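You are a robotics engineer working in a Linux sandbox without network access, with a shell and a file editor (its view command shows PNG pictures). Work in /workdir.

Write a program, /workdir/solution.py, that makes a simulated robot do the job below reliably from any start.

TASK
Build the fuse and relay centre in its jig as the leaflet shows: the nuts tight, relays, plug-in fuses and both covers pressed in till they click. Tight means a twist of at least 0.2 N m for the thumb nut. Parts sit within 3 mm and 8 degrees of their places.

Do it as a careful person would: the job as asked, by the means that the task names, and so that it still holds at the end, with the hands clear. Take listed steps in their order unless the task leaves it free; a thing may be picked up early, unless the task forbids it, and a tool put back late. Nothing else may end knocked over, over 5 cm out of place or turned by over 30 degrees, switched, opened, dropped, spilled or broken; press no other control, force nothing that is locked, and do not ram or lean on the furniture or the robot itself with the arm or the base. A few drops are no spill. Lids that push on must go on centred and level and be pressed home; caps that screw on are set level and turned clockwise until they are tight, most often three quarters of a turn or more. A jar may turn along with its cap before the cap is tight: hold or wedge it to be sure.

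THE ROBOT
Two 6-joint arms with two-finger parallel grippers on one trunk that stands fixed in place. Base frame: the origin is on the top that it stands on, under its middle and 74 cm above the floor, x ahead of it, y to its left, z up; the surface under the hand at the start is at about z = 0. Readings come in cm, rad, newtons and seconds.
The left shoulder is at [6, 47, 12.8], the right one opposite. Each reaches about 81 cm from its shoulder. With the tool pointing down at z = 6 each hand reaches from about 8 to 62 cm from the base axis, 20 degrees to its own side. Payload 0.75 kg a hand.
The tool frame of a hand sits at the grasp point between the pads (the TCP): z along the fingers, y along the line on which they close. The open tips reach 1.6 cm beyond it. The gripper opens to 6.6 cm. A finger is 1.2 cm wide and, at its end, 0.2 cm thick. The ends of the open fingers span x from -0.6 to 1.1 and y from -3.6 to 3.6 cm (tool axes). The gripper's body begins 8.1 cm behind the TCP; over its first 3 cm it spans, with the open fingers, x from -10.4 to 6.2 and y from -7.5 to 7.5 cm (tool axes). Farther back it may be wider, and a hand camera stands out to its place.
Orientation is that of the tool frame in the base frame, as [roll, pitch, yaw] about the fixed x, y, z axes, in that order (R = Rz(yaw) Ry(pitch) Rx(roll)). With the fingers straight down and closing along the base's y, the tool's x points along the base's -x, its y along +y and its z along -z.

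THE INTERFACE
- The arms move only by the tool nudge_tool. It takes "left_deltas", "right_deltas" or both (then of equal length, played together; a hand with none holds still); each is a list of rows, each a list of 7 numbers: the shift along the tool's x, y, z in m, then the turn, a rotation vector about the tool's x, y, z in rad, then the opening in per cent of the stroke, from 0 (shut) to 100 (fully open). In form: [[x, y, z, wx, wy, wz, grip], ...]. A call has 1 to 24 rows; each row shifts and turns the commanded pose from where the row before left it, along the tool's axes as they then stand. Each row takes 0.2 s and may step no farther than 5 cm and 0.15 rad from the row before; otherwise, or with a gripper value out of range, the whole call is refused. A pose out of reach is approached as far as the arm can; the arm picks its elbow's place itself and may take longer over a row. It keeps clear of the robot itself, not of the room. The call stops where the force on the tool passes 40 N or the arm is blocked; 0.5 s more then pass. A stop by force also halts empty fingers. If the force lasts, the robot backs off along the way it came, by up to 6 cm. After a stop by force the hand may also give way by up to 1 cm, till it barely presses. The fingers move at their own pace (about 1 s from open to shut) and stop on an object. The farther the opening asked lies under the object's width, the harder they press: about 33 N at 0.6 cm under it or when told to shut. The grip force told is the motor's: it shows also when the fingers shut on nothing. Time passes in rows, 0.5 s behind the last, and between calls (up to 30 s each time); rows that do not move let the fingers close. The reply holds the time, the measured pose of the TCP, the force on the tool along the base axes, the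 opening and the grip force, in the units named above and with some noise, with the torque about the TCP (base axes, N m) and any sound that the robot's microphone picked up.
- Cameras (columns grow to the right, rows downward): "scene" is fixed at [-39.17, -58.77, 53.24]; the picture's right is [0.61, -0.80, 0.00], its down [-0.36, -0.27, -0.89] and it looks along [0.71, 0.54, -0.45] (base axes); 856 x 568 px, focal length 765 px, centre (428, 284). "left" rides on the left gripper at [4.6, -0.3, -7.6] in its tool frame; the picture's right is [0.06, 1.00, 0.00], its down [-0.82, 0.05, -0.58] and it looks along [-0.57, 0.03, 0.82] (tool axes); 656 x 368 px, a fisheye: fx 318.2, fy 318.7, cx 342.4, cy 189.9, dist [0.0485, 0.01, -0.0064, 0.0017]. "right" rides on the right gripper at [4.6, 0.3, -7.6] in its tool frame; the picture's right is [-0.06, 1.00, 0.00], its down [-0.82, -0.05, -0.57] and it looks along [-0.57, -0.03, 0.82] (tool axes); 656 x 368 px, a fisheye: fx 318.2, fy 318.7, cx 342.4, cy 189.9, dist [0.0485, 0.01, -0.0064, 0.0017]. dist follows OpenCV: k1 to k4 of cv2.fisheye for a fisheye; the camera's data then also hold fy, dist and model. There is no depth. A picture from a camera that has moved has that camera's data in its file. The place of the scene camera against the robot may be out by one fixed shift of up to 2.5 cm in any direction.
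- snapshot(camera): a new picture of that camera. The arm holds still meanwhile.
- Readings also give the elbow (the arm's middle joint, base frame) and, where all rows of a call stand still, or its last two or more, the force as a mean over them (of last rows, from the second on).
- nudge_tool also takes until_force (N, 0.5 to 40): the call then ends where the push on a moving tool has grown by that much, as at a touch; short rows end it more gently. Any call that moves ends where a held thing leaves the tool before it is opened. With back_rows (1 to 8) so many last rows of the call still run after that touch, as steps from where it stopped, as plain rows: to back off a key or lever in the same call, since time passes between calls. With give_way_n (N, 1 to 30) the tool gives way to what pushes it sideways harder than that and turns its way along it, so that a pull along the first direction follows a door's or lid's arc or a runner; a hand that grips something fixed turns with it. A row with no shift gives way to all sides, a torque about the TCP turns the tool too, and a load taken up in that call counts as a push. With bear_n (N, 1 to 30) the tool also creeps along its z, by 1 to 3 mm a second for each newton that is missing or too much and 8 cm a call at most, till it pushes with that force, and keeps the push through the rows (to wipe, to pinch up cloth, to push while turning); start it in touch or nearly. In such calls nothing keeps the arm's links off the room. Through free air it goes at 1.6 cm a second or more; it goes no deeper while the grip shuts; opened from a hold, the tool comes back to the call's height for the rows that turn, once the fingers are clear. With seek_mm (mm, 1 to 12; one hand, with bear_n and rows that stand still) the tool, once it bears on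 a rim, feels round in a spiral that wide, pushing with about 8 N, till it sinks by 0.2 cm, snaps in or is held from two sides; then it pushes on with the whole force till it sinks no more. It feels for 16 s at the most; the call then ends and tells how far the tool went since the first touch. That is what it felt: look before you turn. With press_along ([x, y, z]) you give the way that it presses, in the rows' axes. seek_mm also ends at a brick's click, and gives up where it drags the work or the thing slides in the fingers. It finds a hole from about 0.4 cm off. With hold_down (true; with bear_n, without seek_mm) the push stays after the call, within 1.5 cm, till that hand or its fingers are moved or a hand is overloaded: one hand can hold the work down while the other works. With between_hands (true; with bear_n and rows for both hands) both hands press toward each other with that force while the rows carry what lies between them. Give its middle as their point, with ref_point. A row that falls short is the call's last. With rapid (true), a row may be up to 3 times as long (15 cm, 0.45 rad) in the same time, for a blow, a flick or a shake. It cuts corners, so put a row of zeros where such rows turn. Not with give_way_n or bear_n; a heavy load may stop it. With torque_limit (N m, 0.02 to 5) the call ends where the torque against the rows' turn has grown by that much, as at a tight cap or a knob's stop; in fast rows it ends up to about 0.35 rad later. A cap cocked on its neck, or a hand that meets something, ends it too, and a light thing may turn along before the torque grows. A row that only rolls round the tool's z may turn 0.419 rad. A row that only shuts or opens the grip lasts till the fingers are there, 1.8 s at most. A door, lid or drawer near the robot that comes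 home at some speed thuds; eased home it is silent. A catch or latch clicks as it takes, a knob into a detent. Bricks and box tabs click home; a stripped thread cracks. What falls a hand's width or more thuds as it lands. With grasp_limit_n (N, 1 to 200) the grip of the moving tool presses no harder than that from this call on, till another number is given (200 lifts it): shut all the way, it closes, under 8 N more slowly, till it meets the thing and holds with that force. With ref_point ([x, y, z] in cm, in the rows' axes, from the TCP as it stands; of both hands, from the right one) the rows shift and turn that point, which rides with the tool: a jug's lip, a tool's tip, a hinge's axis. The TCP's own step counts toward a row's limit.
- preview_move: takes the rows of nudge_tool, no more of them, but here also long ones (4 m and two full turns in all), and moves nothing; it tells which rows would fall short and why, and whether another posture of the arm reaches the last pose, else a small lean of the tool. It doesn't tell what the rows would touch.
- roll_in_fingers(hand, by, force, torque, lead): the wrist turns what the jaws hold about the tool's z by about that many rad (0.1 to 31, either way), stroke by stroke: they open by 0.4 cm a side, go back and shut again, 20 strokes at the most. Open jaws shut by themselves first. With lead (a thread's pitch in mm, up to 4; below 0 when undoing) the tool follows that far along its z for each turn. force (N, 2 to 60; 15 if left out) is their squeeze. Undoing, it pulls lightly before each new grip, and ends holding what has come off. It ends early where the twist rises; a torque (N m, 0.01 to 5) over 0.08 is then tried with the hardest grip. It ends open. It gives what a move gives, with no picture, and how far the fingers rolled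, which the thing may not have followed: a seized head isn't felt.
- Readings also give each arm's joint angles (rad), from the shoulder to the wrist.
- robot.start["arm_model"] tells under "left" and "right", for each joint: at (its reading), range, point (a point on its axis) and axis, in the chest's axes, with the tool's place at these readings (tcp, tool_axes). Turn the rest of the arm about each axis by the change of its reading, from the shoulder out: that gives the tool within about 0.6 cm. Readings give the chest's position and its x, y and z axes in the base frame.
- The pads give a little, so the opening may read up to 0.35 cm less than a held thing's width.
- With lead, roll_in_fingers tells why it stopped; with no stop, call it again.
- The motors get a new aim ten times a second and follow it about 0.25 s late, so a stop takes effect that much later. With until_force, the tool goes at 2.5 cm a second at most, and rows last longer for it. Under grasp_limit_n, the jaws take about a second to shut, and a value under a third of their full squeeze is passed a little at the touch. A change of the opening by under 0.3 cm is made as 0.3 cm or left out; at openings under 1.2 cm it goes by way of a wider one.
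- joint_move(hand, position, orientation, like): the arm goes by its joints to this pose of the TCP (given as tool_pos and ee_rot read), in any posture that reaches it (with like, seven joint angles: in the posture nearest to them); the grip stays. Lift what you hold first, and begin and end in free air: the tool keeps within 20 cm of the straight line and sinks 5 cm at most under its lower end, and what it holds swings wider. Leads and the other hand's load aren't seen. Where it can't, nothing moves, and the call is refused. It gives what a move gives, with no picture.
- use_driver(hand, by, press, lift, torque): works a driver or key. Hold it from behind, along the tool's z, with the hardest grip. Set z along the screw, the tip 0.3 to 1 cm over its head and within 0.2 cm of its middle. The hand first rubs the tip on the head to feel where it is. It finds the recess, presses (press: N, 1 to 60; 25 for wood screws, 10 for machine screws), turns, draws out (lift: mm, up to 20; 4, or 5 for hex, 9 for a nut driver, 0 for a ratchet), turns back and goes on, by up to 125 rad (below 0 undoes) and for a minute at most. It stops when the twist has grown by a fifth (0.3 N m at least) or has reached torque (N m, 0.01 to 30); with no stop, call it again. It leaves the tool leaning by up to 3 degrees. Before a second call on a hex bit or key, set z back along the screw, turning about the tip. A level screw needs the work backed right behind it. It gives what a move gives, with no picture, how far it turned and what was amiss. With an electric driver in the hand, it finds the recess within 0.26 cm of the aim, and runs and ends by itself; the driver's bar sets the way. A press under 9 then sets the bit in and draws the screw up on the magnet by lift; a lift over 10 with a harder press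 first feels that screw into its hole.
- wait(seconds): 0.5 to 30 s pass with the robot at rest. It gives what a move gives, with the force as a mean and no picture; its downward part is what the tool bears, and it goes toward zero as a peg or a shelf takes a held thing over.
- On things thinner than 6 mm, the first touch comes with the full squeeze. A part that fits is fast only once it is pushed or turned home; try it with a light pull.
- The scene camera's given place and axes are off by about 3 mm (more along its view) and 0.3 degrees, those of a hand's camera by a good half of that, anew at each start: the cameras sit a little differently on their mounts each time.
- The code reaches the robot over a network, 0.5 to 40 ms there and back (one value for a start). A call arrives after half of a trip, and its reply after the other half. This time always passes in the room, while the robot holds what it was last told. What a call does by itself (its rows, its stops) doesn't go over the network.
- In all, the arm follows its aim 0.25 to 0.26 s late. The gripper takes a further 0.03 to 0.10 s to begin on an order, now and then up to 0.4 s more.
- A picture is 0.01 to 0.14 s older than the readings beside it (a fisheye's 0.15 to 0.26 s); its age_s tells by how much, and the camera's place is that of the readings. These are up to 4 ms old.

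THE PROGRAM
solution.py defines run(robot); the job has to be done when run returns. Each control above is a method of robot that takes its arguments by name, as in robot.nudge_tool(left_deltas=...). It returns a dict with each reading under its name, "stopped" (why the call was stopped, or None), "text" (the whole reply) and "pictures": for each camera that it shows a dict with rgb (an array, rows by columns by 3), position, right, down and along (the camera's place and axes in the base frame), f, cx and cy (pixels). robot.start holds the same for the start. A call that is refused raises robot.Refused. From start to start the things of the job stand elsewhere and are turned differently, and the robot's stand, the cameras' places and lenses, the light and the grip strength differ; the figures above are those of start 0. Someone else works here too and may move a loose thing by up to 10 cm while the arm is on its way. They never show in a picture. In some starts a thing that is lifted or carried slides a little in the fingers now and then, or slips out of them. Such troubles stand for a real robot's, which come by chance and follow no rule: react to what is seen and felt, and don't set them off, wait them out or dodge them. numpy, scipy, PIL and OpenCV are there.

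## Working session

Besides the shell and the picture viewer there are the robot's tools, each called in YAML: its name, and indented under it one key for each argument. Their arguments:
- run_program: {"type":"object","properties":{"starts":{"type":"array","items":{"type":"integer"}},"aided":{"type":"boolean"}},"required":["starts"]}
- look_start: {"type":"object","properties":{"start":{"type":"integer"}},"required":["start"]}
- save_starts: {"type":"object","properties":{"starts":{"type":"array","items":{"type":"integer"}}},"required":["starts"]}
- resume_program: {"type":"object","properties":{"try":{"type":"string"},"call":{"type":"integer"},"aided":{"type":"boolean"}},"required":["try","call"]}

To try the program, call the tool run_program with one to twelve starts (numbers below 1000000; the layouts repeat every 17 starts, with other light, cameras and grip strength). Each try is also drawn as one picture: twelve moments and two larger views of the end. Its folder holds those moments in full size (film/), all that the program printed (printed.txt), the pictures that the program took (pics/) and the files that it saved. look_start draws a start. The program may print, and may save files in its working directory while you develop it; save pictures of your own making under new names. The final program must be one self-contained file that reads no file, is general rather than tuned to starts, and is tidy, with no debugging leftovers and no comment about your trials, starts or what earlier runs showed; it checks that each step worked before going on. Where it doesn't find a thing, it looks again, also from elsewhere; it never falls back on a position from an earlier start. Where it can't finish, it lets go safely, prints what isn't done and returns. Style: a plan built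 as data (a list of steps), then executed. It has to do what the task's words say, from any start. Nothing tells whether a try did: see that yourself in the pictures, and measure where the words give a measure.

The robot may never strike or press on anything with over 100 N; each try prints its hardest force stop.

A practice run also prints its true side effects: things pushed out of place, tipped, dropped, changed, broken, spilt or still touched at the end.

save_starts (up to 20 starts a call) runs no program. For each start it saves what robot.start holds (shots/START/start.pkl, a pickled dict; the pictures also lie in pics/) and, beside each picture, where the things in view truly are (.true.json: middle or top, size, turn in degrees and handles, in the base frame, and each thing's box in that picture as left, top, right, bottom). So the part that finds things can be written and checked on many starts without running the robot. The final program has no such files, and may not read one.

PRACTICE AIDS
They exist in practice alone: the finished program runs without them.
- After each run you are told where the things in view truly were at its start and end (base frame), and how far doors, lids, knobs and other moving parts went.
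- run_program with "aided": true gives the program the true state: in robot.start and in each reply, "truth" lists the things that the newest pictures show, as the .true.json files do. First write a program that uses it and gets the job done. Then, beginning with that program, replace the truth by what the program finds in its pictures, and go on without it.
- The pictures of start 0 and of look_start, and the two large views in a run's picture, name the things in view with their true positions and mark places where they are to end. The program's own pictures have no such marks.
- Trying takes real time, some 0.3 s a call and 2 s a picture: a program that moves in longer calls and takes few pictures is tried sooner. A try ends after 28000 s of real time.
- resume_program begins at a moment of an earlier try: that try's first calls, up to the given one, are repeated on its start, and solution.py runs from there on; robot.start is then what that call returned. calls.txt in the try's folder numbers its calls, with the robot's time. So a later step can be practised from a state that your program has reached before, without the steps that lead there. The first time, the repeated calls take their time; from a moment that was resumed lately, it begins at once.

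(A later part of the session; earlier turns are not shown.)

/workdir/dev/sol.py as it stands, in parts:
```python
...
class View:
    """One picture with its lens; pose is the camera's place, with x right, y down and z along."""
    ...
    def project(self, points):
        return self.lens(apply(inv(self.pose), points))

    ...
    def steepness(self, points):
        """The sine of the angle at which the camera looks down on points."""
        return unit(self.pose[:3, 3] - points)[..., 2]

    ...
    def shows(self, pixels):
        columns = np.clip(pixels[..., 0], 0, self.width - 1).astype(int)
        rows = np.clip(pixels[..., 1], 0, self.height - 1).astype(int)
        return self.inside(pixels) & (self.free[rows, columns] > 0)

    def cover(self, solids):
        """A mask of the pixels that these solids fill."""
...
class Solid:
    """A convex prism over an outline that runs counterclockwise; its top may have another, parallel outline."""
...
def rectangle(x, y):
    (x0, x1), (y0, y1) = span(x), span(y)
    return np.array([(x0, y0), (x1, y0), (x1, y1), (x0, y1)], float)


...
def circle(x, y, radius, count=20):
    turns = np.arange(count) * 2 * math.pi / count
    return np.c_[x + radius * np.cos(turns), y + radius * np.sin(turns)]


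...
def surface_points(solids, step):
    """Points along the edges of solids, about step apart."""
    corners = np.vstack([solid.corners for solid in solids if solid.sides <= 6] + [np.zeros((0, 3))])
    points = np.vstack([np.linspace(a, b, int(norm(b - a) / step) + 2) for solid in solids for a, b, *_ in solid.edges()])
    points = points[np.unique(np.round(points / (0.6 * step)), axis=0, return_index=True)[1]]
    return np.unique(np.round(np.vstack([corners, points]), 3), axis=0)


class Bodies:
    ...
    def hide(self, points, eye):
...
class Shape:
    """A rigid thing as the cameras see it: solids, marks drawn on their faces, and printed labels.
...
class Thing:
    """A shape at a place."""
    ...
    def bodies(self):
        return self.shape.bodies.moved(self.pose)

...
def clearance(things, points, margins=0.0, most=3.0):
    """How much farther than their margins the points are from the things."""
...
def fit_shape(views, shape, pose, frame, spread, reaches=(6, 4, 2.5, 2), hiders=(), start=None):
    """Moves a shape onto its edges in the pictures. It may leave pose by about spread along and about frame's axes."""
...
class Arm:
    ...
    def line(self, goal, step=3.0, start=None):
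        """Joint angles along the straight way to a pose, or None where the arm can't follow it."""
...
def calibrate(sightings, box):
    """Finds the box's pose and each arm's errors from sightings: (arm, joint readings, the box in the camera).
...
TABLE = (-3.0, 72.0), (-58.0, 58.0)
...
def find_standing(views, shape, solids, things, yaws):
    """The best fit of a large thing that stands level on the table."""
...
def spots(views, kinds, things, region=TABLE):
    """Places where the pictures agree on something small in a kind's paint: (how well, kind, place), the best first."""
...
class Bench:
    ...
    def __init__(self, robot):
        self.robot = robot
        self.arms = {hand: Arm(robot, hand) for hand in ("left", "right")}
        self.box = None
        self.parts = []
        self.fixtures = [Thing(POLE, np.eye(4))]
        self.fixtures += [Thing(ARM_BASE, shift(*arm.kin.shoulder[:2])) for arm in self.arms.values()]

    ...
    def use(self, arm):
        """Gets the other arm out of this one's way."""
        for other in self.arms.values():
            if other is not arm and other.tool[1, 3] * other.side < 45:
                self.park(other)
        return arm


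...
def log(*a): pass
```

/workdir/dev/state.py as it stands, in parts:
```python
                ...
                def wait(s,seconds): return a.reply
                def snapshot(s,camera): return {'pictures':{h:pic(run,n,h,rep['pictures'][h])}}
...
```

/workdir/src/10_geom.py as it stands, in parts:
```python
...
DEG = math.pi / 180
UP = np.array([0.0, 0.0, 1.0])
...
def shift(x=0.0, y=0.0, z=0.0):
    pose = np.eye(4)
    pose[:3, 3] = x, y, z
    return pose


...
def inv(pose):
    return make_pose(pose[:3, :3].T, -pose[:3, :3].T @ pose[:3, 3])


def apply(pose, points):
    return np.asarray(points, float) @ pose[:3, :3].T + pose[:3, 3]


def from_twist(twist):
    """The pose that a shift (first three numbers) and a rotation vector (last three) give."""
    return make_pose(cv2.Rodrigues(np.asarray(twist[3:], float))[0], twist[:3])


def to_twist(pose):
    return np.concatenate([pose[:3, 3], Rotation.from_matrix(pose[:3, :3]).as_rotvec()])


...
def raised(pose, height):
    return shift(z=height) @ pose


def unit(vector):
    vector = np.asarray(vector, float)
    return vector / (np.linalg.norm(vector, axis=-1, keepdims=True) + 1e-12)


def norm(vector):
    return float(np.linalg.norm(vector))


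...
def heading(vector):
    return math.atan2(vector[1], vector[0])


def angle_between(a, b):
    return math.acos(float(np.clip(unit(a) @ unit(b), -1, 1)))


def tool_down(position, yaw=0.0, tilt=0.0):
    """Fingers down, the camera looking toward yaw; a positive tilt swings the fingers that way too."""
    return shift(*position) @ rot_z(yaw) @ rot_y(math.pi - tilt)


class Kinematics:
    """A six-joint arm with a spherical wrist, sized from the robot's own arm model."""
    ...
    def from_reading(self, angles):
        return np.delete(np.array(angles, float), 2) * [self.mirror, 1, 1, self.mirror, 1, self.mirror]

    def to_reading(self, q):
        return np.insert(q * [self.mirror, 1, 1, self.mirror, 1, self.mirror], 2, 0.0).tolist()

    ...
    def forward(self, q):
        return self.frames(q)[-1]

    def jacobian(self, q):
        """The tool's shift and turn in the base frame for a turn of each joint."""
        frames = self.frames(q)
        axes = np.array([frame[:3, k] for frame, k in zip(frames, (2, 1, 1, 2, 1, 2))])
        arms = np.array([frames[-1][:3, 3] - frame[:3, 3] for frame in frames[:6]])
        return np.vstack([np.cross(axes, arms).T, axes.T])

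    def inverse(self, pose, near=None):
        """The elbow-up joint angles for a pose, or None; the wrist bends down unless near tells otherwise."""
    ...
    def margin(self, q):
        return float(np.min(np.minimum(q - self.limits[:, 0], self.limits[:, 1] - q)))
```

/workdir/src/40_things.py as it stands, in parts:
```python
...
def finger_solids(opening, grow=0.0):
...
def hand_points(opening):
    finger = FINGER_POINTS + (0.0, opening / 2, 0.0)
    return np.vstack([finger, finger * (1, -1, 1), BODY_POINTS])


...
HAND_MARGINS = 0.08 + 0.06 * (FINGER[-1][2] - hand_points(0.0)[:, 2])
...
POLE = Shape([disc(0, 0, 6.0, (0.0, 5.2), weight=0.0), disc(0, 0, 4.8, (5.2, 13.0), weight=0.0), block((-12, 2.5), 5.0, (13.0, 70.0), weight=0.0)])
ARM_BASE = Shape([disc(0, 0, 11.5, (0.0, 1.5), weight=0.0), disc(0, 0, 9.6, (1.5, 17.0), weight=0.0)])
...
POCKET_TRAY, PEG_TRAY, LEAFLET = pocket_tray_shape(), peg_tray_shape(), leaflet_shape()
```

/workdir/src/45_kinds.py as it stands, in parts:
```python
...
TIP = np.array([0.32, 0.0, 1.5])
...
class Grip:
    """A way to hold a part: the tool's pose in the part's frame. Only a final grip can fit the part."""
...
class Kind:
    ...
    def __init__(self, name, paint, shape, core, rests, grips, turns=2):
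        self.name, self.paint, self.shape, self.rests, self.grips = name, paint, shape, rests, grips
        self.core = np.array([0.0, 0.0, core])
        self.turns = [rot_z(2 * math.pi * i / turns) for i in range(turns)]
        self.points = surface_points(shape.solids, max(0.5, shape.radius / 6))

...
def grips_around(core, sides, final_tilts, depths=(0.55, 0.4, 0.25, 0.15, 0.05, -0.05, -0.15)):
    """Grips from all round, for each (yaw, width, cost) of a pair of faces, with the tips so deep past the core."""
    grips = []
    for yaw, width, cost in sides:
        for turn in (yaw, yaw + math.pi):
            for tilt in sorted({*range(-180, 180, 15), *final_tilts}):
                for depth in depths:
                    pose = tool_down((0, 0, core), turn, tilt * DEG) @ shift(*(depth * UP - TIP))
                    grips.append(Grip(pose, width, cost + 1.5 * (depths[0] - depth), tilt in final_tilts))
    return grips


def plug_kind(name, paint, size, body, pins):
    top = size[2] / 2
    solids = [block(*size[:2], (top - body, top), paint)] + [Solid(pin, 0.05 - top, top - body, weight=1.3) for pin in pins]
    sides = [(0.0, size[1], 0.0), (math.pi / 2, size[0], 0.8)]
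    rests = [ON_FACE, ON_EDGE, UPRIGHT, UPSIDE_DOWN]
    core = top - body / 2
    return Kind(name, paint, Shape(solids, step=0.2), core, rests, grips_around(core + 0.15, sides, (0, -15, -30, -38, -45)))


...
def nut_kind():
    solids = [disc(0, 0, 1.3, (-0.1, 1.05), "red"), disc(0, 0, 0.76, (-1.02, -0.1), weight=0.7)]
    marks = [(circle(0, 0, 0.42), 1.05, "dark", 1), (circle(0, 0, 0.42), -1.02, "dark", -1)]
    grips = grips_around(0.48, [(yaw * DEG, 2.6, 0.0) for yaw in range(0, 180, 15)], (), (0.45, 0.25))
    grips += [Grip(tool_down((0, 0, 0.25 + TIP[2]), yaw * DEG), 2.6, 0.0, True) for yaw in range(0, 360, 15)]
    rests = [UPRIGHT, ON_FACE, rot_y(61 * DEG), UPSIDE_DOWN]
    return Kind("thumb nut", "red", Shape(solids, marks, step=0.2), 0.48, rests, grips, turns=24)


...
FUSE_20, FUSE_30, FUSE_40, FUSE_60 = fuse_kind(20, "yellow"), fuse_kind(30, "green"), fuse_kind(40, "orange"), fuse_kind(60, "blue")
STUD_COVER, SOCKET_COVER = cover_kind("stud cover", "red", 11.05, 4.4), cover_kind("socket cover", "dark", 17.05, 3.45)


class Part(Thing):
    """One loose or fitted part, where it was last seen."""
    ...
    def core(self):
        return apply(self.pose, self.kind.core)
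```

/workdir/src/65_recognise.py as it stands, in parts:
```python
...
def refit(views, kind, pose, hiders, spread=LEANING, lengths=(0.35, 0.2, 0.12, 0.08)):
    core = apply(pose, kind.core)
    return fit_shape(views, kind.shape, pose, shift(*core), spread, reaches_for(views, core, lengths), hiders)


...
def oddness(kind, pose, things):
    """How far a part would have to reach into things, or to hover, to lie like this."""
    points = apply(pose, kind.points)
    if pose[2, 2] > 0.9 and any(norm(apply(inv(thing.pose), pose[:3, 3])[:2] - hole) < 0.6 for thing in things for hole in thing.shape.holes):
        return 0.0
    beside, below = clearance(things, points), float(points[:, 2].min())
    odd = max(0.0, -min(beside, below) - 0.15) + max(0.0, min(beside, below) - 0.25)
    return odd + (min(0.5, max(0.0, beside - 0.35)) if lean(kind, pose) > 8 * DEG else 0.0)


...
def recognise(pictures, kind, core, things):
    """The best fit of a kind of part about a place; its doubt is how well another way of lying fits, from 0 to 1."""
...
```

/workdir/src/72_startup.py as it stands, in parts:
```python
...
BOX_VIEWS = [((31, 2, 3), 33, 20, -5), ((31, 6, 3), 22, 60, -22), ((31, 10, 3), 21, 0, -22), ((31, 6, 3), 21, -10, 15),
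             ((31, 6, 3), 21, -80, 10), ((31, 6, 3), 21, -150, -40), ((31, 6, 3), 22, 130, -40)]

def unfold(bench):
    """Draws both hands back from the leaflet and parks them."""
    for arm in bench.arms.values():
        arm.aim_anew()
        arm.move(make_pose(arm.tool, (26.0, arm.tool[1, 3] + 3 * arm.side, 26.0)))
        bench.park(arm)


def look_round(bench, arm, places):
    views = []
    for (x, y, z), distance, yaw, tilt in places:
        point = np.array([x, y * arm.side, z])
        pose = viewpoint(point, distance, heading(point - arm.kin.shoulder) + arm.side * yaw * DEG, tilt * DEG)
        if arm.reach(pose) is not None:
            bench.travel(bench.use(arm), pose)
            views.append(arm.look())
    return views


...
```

```bash
cd /workdir; export OMP_NUM_THREADS=1 OPENBLAS_NUM_THREADS=1; sed -i 's/if pose\[2, 2\] > 0.9 and any/if pose[2, 2] > 0.98 and any/' src/65_recognise.py
cat > src/50_arm.py <<'EOF'
# ---------------------------------------------------------------- moving an arm

FULL_OPENING = 6.6
# How much torque a joint gives for each radian that it is kept from its aim, in N cm.
JOINT_STIFFNESS = 34000.0


class Trouble(Exception):
    """A step did not work; the bench is looked over and the step is tried again."""


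class Stopped(Trouble):
    """The robot ended a move early."""


class Arm:
    """One arm with its camera.

    The joints sag and stick, so each is aimed past its goal by its slack, and they read wrong by
    offsets that calibrate() finds. All poses that go in or come out are true ones.
    """

    def __init__(self, robot, hand):
        self.robot, self.hand = robot, hand
        self.side = 1 if hand == "left" else -1
        self.read_kin = Kinematics(robot.start["arm_model"][hand], np.array(robot.start["chest position"]))
        self.kin = copy.copy(self.read_kin)
        self.offsets = np.zeros(6)
        self.sounds = []
        self.read(robot.start)
        self.read_mount = inv(self.kin.forward(self.q)) @ View(robot.start["pictures"][hand]).read_pose
        self.mount = self.finger_mount = self.read_mount
        self.grip = FULL_OPENING
        self.bias = np.zeros(6)
        self.aim, self.aim_known = self.q, False
        self.held = self.in_hand = None

    def read(self, reply):
        """Takes over a reply; the joint readings are coarse, so they are made to agree with the tool's position."""
        rough = self.kin.from_reading(reply[self.hand + "_joint angles"])
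        gap = reply[self.hand + "_tool_pos"] - self.read_kin.forward(rough)[:3, 3]
        self.q = rough + np.linalg.lstsq(self.read_kin.jacobian(rough)[:3], gap, rcond=0.03)[0]
        self.opening = reply[self.hand + "_grip_width"]
        self.force = np.array(reply[self.hand + "_ft_force"])
        self.torque = np.array(reply[self.hand + "_ft_torque"])
        self.sounds += [line for line in reply.get("text", "").splitlines() if line.startswith("heard")]
        self.reply = reply

    @property
    def joints(self):
        return self.q + self.offsets

    @property
    def tool(self):
        return self.kin.forward(self.joints)

    def reach(self, pose):
        """Joint angles for a pose, or None unless the arm has room to move there."""
        q = self.kin.inverse(pose)
        if q is not None and self.kin.margin(q) > 0.15 and q[2] > 0.45 and 0.35 < q[4] < 2.05:
            return q
        return None

    @staticmethod
    def effort(q):
        """How awkward a posture is: the arm stretched, the wrist straight or folded, the forearm rolled."""
        return 2 * max(0.0, 0.85 - q[2]) + max(0.0, 0.7 - q[4]) + 2 * max(0.0, q[4] - 1.85) + 0.15 * abs(q[3]) + 0.05 * abs(q[5])

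    def slack(self, q):
        """How far each joint sags from its aim, and how far to either side of that it sticks."""
        frames = self.kin.frames(q)
        reach = math.hypot(*(frames[4][:2, 3] - self.kin.shoulder[:2]))
        sag = np.array([0.0, 0.65 * reach - 6.0, 5.0, 0.0, 0.0, 0.0])
        stick = np.array([2.0, 0.22 * reach + 8.5, 9.0, 4.5, 6.5, 4.0])
        return sag / 1000 + self.bias, stick / 1000

    def nudge(self, steps, **options):
        """Plays steps of the tool, each a shift and a turn in its own axes."""
        percent = float(np.clip(self.grip / FULL_OPENING * 100, 0, 100))
        rows = [[*(np.array(step[:3]) / 100).tolist(), *map(float, step[3:]), percent] for step in steps]
        for first in range(0, len(rows), 24):
            self.read(self.robot.nudge_tool(**{self.hand + "_deltas": rows[first:first + 24]}, **options))
            if self.reply["stopped"] or "out of reach" in self.reply["text"]:
                self.lose_aim()
                raise Stopped(self.reply["stopped"] or "the arm fell short")

    def drive(self, aims, rests=0, **options):
        """Takes the motors' aims through a list of joint angles."""
        steps, pending = [], list(aims)[::-1]
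        while pending:
            step = to_twist(inv(self.kin.forward(self.aim)) @ self.kin.forward(pending[-1]))
            count = math.ceil(max(norm(step[:3]) / 4.5, norm(step[3:]) / 0.145))
            if count > 1:
                pending += list(np.linspace(pending[-1], self.aim, count + 1)[1:-1])
            else:
                steps.append(step)
                self.aim = pending.pop()
        self.nudge(steps + [np.zeros(6)] * rests, **options)

    def follow(self, path, free=True, **options):
        """Takes the joints through a list of angles. In free air, what they end off by is learnt for the next move."""
        start = here = self.joints
        aims, sides = [self.aim], np.zeros(6)
        for goal in path:
            sides = np.where(np.abs(goal - here) > 6e-4, np.sign(goal - here), sides)
            sag, stick = self.slack(goal - self.offsets)
            aims.append(np.where(sides != 0, goal - self.offsets - sag + sides * stick, aims[-1]))
            here = goal
        self.drive(aims[1:], **options)
        if free:
            moved = (self.joints - start) * np.sign(here - start) > 0.003
            self.bias += np.where(moved, 0.7, np.where(sides != 0, 0.4, 0.0)) * np.clip(self.joints - here, -0.02, 0.02)

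    def lose_aim(self):
        """Guesses the aim after a call in which the robot chose it."""
        self.bias = np.zeros(6)
        self.aim, self.aim_known = self.q - self.slack(self.q)[0], False

    def aim_anew(self):
        """Gives the arm a known aim again, where it stands in free air."""
        self.lose_aim()
        pose = self.read_kin.forward(self.aim)
        self.read(self.robot.joint_move(hand=self.hand, position=pose[:3, 3].tolist(), like=self.kin.to_reading(self.aim),
                                        orientation=Rotation.from_matrix(pose[:3, :3]).as_euler("xyz").tolist()))
        self.aim_known = True

    def move(self, goal, step=3.0, **options):
        """Moves the tool straight to a pose."""
        path, origin = [self.joints], self.tool
        gap = to_twist(inv(origin) @ goal)
        count = int(max(norm(gap[:3]) / step, norm(gap[3:]) / 0.12)) + 1
        for share in np.arange(1, count + 1) / count:
            q = self.kin.inverse(origin @ from_twist(gap * share), path[-1])
            if q is None or self.kin.margin(q) < 0.02 or np.abs(q - path[-1]).max() > 0.6:
                raise Trouble("the arm cannot go straight there")
            path.append(q)
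        self.follow(path[1:], **options)

    def lower(self, goal, heights, free=True):
        """Comes down toward a pose step by step, so that each joint keeps to one side of its slack."""
        for height in heights:
            self.move(raised(goal, height), 1.5, free=free)

    def rise(self, height):
        self.move(raised(self.tool, height), 1.5, free=False)

    def roll(self, angle, **options):
        count = int(abs(angle) / 0.4) + 1
        self.aim = self.aim + (0, 0, 0, 0, 0, angle)
        self.nudge([(0, 0, 0, 0, 0, angle / count)] * count, **options)

    def bear_down(self, touching, force):
        """Pushes down with about this force, by aiming the shoulder and the elbow on from where they were at the touch."""
        levers = -self.kin.jacobian(self.joints)[2] * (0, 1, 1, 0, 0, 0)
        self.drive(np.linspace(self.aim, touching + levers * force / JOINT_STIFFNESS, 3)[1:])

    def feel_for_hole(self, force, radius):
        down = (self.tool[:3, :3].T @ -UP).tolist()
        self.nudge([np.zeros(6)] * 12, bear_n=force, seek_mm=10 * radius, press_along=down)
        self.lose_aim()

    def swing(self, start, goal):
        """Joint angles along the way on which all joints turn evenly."""
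        coarse = [self.kin.forward(q) for q in np.linspace(start, goal, 9)]
        gaps = [to_twist(inv(a) @ b) for a, b in zip(coarse, coarse[1:])]
        count = int(8 * max(max(norm(gap[:3]) / 4.0, norm(gap[3:]) / 0.135) for gap in gaps)) + 1
        return list(np.linspace(start, goal, count + 1)[1:])

    def miss(self, goal, point=TIP):
        """How far a point of the tool still has to go."""
        return apply(goal, point) - apply(self.tool, point)

    def set_grip(self, opening):
        self.grip = opening
        self.nudge([np.zeros(6)])

    def look(self):
        self.read(self.robot.wait(seconds=0.5))
        view = View(self.robot.snapshot(camera=self.hand)["pictures"][self.hand])
        q = self.read_kin.inverse(view.read_pose @ inv(self.read_mount), self.q)
        view.q, view.opening = self.q if q is None else q, self.opening
        self.place(view)
        return view

    def place(self, view):
        """Gives a view its true pose and blanks out the fingers."""
        view.tool = self.kin.forward(view.q + self.offsets)
        view.pose = view.tool @ self.mount
        seen_tool = view.pose @ inv(self.finger_mount)
        fingers = [solid.moved(seen_tool) for solid in finger_solids(view.opening, 0.1)]
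        view.free = view.in_lens & (1 - view.cover(fingers))


def viewpoint(point, distance, yaw, tilt):
    """The tool's pose that has a point in the camera's clear view, beyond the fingertips."""
    pose = tool_down((0, 0, 0), yaw, tilt)
    pose[:3, 3] = np.asarray(point) - apply(pose, np.array([4.6, 0.0, -7.6]) + distance * unit([-0.36, 0.0, 0.93]))
    return pose
EOF
cat > src/70_bench.py <<'EOF'
# ---------------------------------------------------------------- the bench and the ways over it

class Bench:
    """What stands on the table, and how an arm gets about among it."""

    def __init__(self, robot):
        self.robot = robot
        self.arms = {hand: Arm(robot, hand) for hand in ("left", "right")}
        self.box = None
        self.parts = []
        self.fixtures = [Thing(POLE, np.eye(4))]
        self.fixtures += [Thing(ARM_BASE, shift(*arm.kin.shoulder[:2])) for arm in self.arms.values()]
        self.unknown = [Thing(FAR_SIDE, np.eye(4))]

    def things(self, *but):
        but += tuple(arm.held for arm in self.arms.values())
        return [thing for thing in [self.box, *self.fixtures, *self.unknown, *self.parts] if thing and thing not in but]

    def hiders(self, point, *but):
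        """What may stand between a camera and this point."""
        return [thing.bodies for thing in self.things(*but) if thing.shape.opaque and thing.near(point, 8 + thing.shape.high[2])]

    def loose(self, kind):
        return [part for part in self.parts if part.kind is kind and not part.fitted]

    def room(self, arm, q, opening, things):
        """How much room the hand, its load and the forearm have to spare: among things, and over the table."""
        frames = arm.kin.frames(q)
        points, margins = hand_points(opening), HAND_MARGINS
        if arm.held:
            load = apply(arm.in_hand, arm.held.kind.points)
            points, margins = np.vstack([points, load]), np.concatenate([margins, np.full(len(load), 0.15)])
        points = np.vstack([apply(frames[-1], points), np.linspace(frames[2][:3, 3], frames[4][:3, 3], 9)])
        margins = np.concatenate([margins, np.full(9, 4.5)])
        return clearance(things, points, margins), float(np.min(points[:, 2] - margins))

    def way(self, arm, goal):
        """The lowest way to these joint angles that keeps clear of everything, or else the roomiest."""
        things, start = self.things(), arm.joints
        opening = arm.opening if arm.held else max(arm.opening, arm.grip)

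        def room(q):
            return min(self.room(arm, q, opening, things))

        def lifted(q, angle):
            return q - (0.0, min(angle, max(0.0, q[1] + 1.0)), 0.0, 0.0, 0.0, 0.0)

        def unfolded(q, angle):
            return q - (0.0, 0.3 * angle, angle, 0.0, -min(angle, max(0.0, 1.9 - q[4])), 0.0)

        def tucked(q):
            return np.array([q[0], -0.3, 1.6, q[3], q[4], q[5]])

        ways = [[start, goal]]
        for angle in (0.07, 0.15, 0.25, 0.4, 0.6):
            ends = [[lifted(q, angle), *([unfolded(q, 1.5 * angle)] if q[2] > 2.0 else [])] for q in (start, goal)]
            ways += [[start, a, b, goal] for a in ends[0] for b in ends[1]]
        ways += [[start, by(start, 0.2), tucked(start), tucked(goal), by(goal, 0.2), goal] for by in (lifted, unfolded)]
        first, last = room(start), room(goal)
        least, best = 2.4, None
        for stops in ways:
            path = [q for a, b in zip(stops, stops[1:]) for q in arm.swing(a, b)]
            probes = [q for a, b in zip([start] + path, path) for q in ((a + b) / 2, b)]
            tips = np.array([arm.kin.forward(q)[:3, 3] for q in [start] + probes])
            gone = np.cumsum(np.linalg.norm(np.diff(tips, axis=0), axis=1) + 0.2)
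            wanted = np.minimum(np.minimum(first + 0.15 * gone, last + 0.15 * (gone[-1] - gone)) - 0.4, 2.5)
            short = 0.0
            for q, want in zip(probes, wanted):
                spare = room(q)
                short = max(short, want - spare, 9.0 * (spare < min(first, last, 0.0) - 0.3))
                if short > least - 0.2:
                    break
            else:
                least, best = short, path
            if least < 0.2:
                break
        if best is None:
            raise Trouble("no free way")
        return best

    def travel(self, arm, pose):
        goal = arm.kin.inverse(pose)
        if goal is None:
            raise Trouble("out of reach")
        for other in self.arms.values():
            if other is not arm and other.tool[1, 3] * other.side < 45 and pose[1, 3] * arm.side < 45:
                self.park(other)
        if not arm.aim_known:
            arm.aim_anew()
        arm.follow(self.way(arm, goal))

    def park(self, arm):
        self.travel(arm, tool_down((28.0, 52.0 * arm.side, 24.0)))
EOF
cat >> src/40_things.py <<'EOF'
# Until the leaflet has been found, the hands keep out of all the room in which it may stand.
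FAR_SIDE = Shape([Solid(rectangle((46, 72), 58), 0, 30, weight=0.0, top_outline=rectangle((61, 72), 58))])
EOF
python3 - <<'EOF'
p='/workdir/src/72_startup.py'; s=open(p).read()
s=s.replace("bench.travel(bench.use(arm), pose)","bench.travel(arm, pose)")
s=s.replace('''

def unfold''','''
TABLE_VIEWS = [((8, 20, 0), 36, 120, -35), ((32, 38, 0), 36, 120, -35), ((62, 38, 0), 36, 120, -35),
               ((62, 44, 0), 36, 150, -35), ((50, 50, 0), 36, -90, -21), ((44, 26, 0), 36, -90, -21),
               ((32, 26, 0), 36, -120, -21), ((26, 44, 0), 36, -120, -35), ((14, 8, 0), 36, -150, -35)]


def unfold''')
open(p,'w').write(s)
p='/workdir/src/45_kinds.py'; s=open(p).read()
a=s.index('    grips = []\n    for yaw, width'); b=s.index('def plug_kind')
s=s[:a]+'''    return [Grip(tool_down((0, 0, core), yaw, tilt * DEG) @ shift(*(depth * UP - TIP)), width, cost + 1.5 * (depths[0] - depth),
                 tilt in final_tilts)
            for yaw, width, cost in sides for tilt in sorted({*range(-180, 180, 15), *final_tilts}) for depth in depths]


'''+s[b:]
s=s.replace('''    grips = grips_around(0.48, [(yaw * DEG, 2.6, 0.0) for yaw in range(0, 180, 15)], (), (0.45, 0.25))
    grips += [Grip(tool_down((0, 0, 0.25 + TIP[2]), yaw * DEG), 2.6, 0.0, True) for yaw in range(0, 360, 15)]
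''','''    grips = grips_around(0.48, [(0.0, 2.6, 0.0)], (), (0.45, 0.25)) + [Grip(tool_down((0, 0, 0.1 + TIP[2])), 2.6, 0.0, True)]
''')
open(p,'w').write(s)
EOF
cat > src/74_stock.py <<'EOF'
# ---------------------------------------------------------------- taking stock of the parts

def best_views(bench, views, point, count=3):
    """The pictures that show a point best, from different sides."""
    around, hiders = point + np.c_[circle(0, 0, 1.3, 8), np.full(8, 0.4)], bench.hiders(point)
    merits, chosen = {}, []
    for view in views:
        eye = view.pose[:3, 3]
        clear = view.shows(view.project(around)) & ~np.any([bodies.hide(around, eye) for bodies in hiders] + [np.zeros(8, bool)], 0)
        if clear.sum() > 3:
            merits[view] = clear.mean() ** 2 * max(0.05, view.steepness(point)) / norm(eye - point)
    while merits and len(chosen) < count:
        chosen.append(max(merits, key=merits.get))
        merits = {view: merit * min(1.0, 0.4 + 1.5 * angle_between(view.pose[:3, 3] - point, chosen[-1].pose[:3, 3] - point))
                  for view, merit in merits.items() if view is not chosen[-1]}
    return chosen


def take_stock(bench, views, kinds, region=TABLE):
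    """Adds the small parts of these kinds that the pictures show and that are not yet on the list."""
    found = []
    for merit, kind, place in spots(views, kinds, bench.things(), region):
        lacking = NEEDED[kind] - sum(part.kind is kind for part in bench.parts)
        rivals = [part.merit for part in found if part.kind is kind and part.merit > merit]
        if merit < 0.3 or len(rivals) >= lacking or any(part.kind is kind and norm(part.core - place) < 1.8 for part in found):
            continue
        if any(kind is other and norm(place - where) < 1.5 for other, where in bench.false_spots):
            continue
        fit = recognise(best_views(bench, views, place), kind, place, bench.things())
        found.append(Part(kind, fit.pose, fit.score))
        found[-1].merit = merit * min(1.0, fit.score / 0.45) ** 2
    for part in sorted(found, key=lambda part: -part.merit):
        if part.merit > 0.12 and sum(other.kind is part.kind for other in bench.parts) < NEEDED[part.kind]:
            if all(other.bodies.distance(part.core[None])[0] > 0.3 for other in bench.parts):
                bench.parts.append(part)
                log("  stock", part.kind.name, part.core.round(1), "merit %.2f score %.2f" % (part.merit, part.score))  # DEV


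def find_covers(bench, views):
    for kind in COVERS:
        if not any(part.kind is kind for part in bench.parts):
            fit = find_standing(views, kind.shape, kind.shape.solids, bench.things(), range(0, 180, 5))
            if fit.score > 0.12:
                bench.parts.append(Part(kind, fit.pose, fit.score))
            log("  stock", kind.name, fit.pose[:3, 3].round(1), "score %.2f" % fit.score)  # DEV


def survey(bench, views=()):
    """Looks the whole table over and lists the loose parts anew; the first time, also what else stands there."""
    views = list(views)
    for arm in sorted(bench.arms.values(), key=lambda arm: arm.tool[1, 3] * arm.side):
        views += look_round(bench, arm, TABLE_VIEWS if bench.unknown else BOX_VIEWS[:3] + TABLE_VIEWS)
    if bench.unknown:
        bench.unknown = []
        for shape, yaws in ((POCKET_TRAY, range(-90, 90, 3)), (PEG_TRAY, range(-90, 90, 3)), (LEAFLET, range(-40, 41, 2))):
            bench.fixtures.append(Thing(shape, find_standing(views, shape, shape.solids[:1], bench.things(), yaws).pose))
    bench.parts = [part for part in bench.parts if part.fitted]
    find_covers(bench, views)
    take_stock(bench, views, [kind for kind in NEEDED if kind not in COVERS])


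def view_places(bench, arm, point, distance, *but):
    """Poses from which the camera sees a point: (pose, direction toward the camera, cost)."""
    things, hiders, places = bench.things(), bench.hiders(point, *but), []
    around = point + np.c_[circle(0, 0, 1.2, 8), np.full(8, 0.3)]
    for tilt in (-35, -21, -5, 10, 25):
        for yaw in range(-150, 151, 30):
            pose = viewpoint(point, distance, heading(point - arm.kin.shoulder) + yaw * DEG, tilt * DEG)
            q = arm.reach(pose)
            if q is not None and min(bench.room(arm, q, FULL_OPENING, things)) > 1.0:
                eye = (pose @ arm.mount)[:3, 3]
                hidden = np.any([bodies.hide(around, eye) for bodies in hiders] + [np.zeros(8, bool)], axis=0).mean()
                places.append((pose, unit(eye - point), arm.effort(q) + 3 * hidden + 0.15 * abs(q[5] - arm.q[5])))
    return places


def look_closely(bench, arm, point, distance, earlier, *but):
    """A picture of a point from straight above, or else from a side that the earlier ones did not show."""
    def cost(place):
        apart = [angle_between(place[1], view.pose[:3, 3] - point) for view in earlier]
        return place[2] + (3 * max(0.0, 0.85 - min(apart)) if apart else 2 * angle_between(place[1], UP))

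    arm.grip = FULL_OPENING
    for farther in (0, 5, 12):
        places = view_places(bench, arm, point, distance + farther, *but)
        if len(places) > 3:
            break
    if not places:
        raise Trouble("it cannot be seen from anywhere")
    bench.travel(arm, min(places, key=cost)[0])
    return arm.look()


def nearest_arm(bench, point, preferred):
    """The preferred arm, unless the point lies far on the other's side."""
    return preferred if norm(point[:2] - preferred.kin.shoulder[:2]) < 64 else bench.arms["left" if point[1] > 0 else "right"]


def square_about(point, half):
    return (point[0] - half, point[0] + half), (point[1] - half, point[1] + half)


def refit_neighbours(bench, views, part):
    for thing in bench.things(part, bench.box):
        if thing.near(part.core, 7) and thing.shape not in (POLE, ARM_BASE) and not getattr(thing, "fitted", False):
            hiders = bench.hiders(part.core, thing)
            fit = fit_shape(views, thing.shape, thing.pose, thing.pose * 1, (0.4, 0.4, 0.1, 0.01, 0.01, 0.03), (9, 5, 3, 2), hiders)
            if fit.score > 0.35 and fit.seen > 25:
                thing.pose = fit.pose


def examine(bench, arm, part):
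    """Finds from close by how a part lies; tells whether it is still there."""
    kind, views, fit = part.kind, [], None
    arm, distance = nearest_arm(bench, part.core, arm), 10 + 2 * kind.shape.radius
    while len(views) < 4:
        views.append(look_closely(bench, arm, part.core, distance, views, part))
        if len(views) < 2:
            continue
        things = bench.things(part)
        if kind in COVERS:
            fit = refit(views, kind, part.pose, bench.hiders(part.core, part), (0.5, 0.5, 0.2, 0.01, 0.01, 0.05), (0.8, 0.4, 0.2, 0.1))
            fit.doubt = 0.0
        else:
            near = spots(views, [kind], things, square_about(part.core, 4.5))
            near = [place for merit, _, place in near if merit > 0.25 and norm((place - part.core)[:2]) < 2.2]
            if not near and len(views) > 2:
                return False
            fit = recognise(views, kind, near[0] if near else part.core, things)
        log("  examine", kind.name, len(views), apply(fit.pose, kind.core).round(2), "up", fit.pose[2, :3].round(2), "score %.2f doubt %.2f odd %.2f" % (fit.score, fit.doubt, oddness(kind, fit.pose, things)))  # DEV
        if fit.score > kind.clear_score * (1.0, 0.85, 0.6)[len(views) - 2] and fit.doubt < (0.72, 0.85, 1.1)[len(views) - 2]:
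            part.pose, part.score = fit.pose, fit.score
            refit_neighbours(bench, views, part)
            return True
    return False


def search(bench, arm, kind, point):
    """Looks for a part round where it was lost."""
    arm, views = nearest_arm(bench, point, arm), []
    for _ in range(3):
        views.append(look_closely(bench, arm, point * (1, 1, 0) + UP, 32, views))
    if kind in COVERS:
        find_covers(bench, views)
    else:
        take_stock(bench, views, [kind], square_about(point, 16))
EOF
python3 - <<'EOF'
p='/workdir/src/70_bench.py'; s=open(p).read()
s=s.replace("        self.parts = []\n","        self.parts, self.false_spots = [], []\n")
open(p,'w').write(s)
p='/workdir/src/45_kinds.py'; s=open(p).read()
s=s.replace('''        self.points = surface_points(shape.solids, max''','''        self.clear_score = 0.3 if not shape.opaque else 0.42 if paint == "plain" else 0.52
        self.points = surface_points(shape.solids, max''')
s=s.replace('''"dark", 17.05, 3.45)
''','''"dark", 17.05, 3.45)
COVERS = (STUD_COVER, SOCKET_COVER)
''')
open(p,'w').write(s)
EOF
```

```text
(no output)
```

```bash
cd /workdir; ls; ls src exp dev; wc -l src/*
```

```text
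data
dev
exp
old
pics
runs
shots
solution.py
src
start0
tmp
dev:
armfit.py
ba.py
ba0.py
babox.py
babox2.py
bacover.py
baparts.py
build.py
clean.py
ctl.py
evrec.py
gfit.py
mkclose.py
mont.py
mos.py
mosaic.py
replay.py
show.py
showrec.py
sol.py
state.py
tcal.py
tplan.py
util.py

exp:
collect1.py
collect2.py
collect3.py
collect4.py
common.py
dev.py
fix.py
prev.py
rec.py
skill1.py
skill2.py
skill3.py
skill4.py
skill5.py
skill6.py
sysid.py
sysid2.py

src:
10_geom.py
20_view.py
30_shapes.py
40_things.py
45_kinds.py
50_arm.py
60_calib.py
62_find.py
63_spot.py
65_recognise.py
70_bench.py
72_startup.py
74_stock.py
75_plan.py
80_skills.py
  164 src/10_geom.py
   99 src/20_view.py
  293 src/30_shapes.py
   98 src/40_things.py
  112 src/45_kinds.py
  198 src/50_arm.py
   93 src/60_calib.py
   54 src/62_find.py
   80 src/63_spot.py
   87 src/65_recognise.py
   93 src/70_bench.py
   50 src/72_startup.py
  146 src/74_stock.py
  107 src/75_plan.py
  102 src/80_skills.py
 1776 total
```

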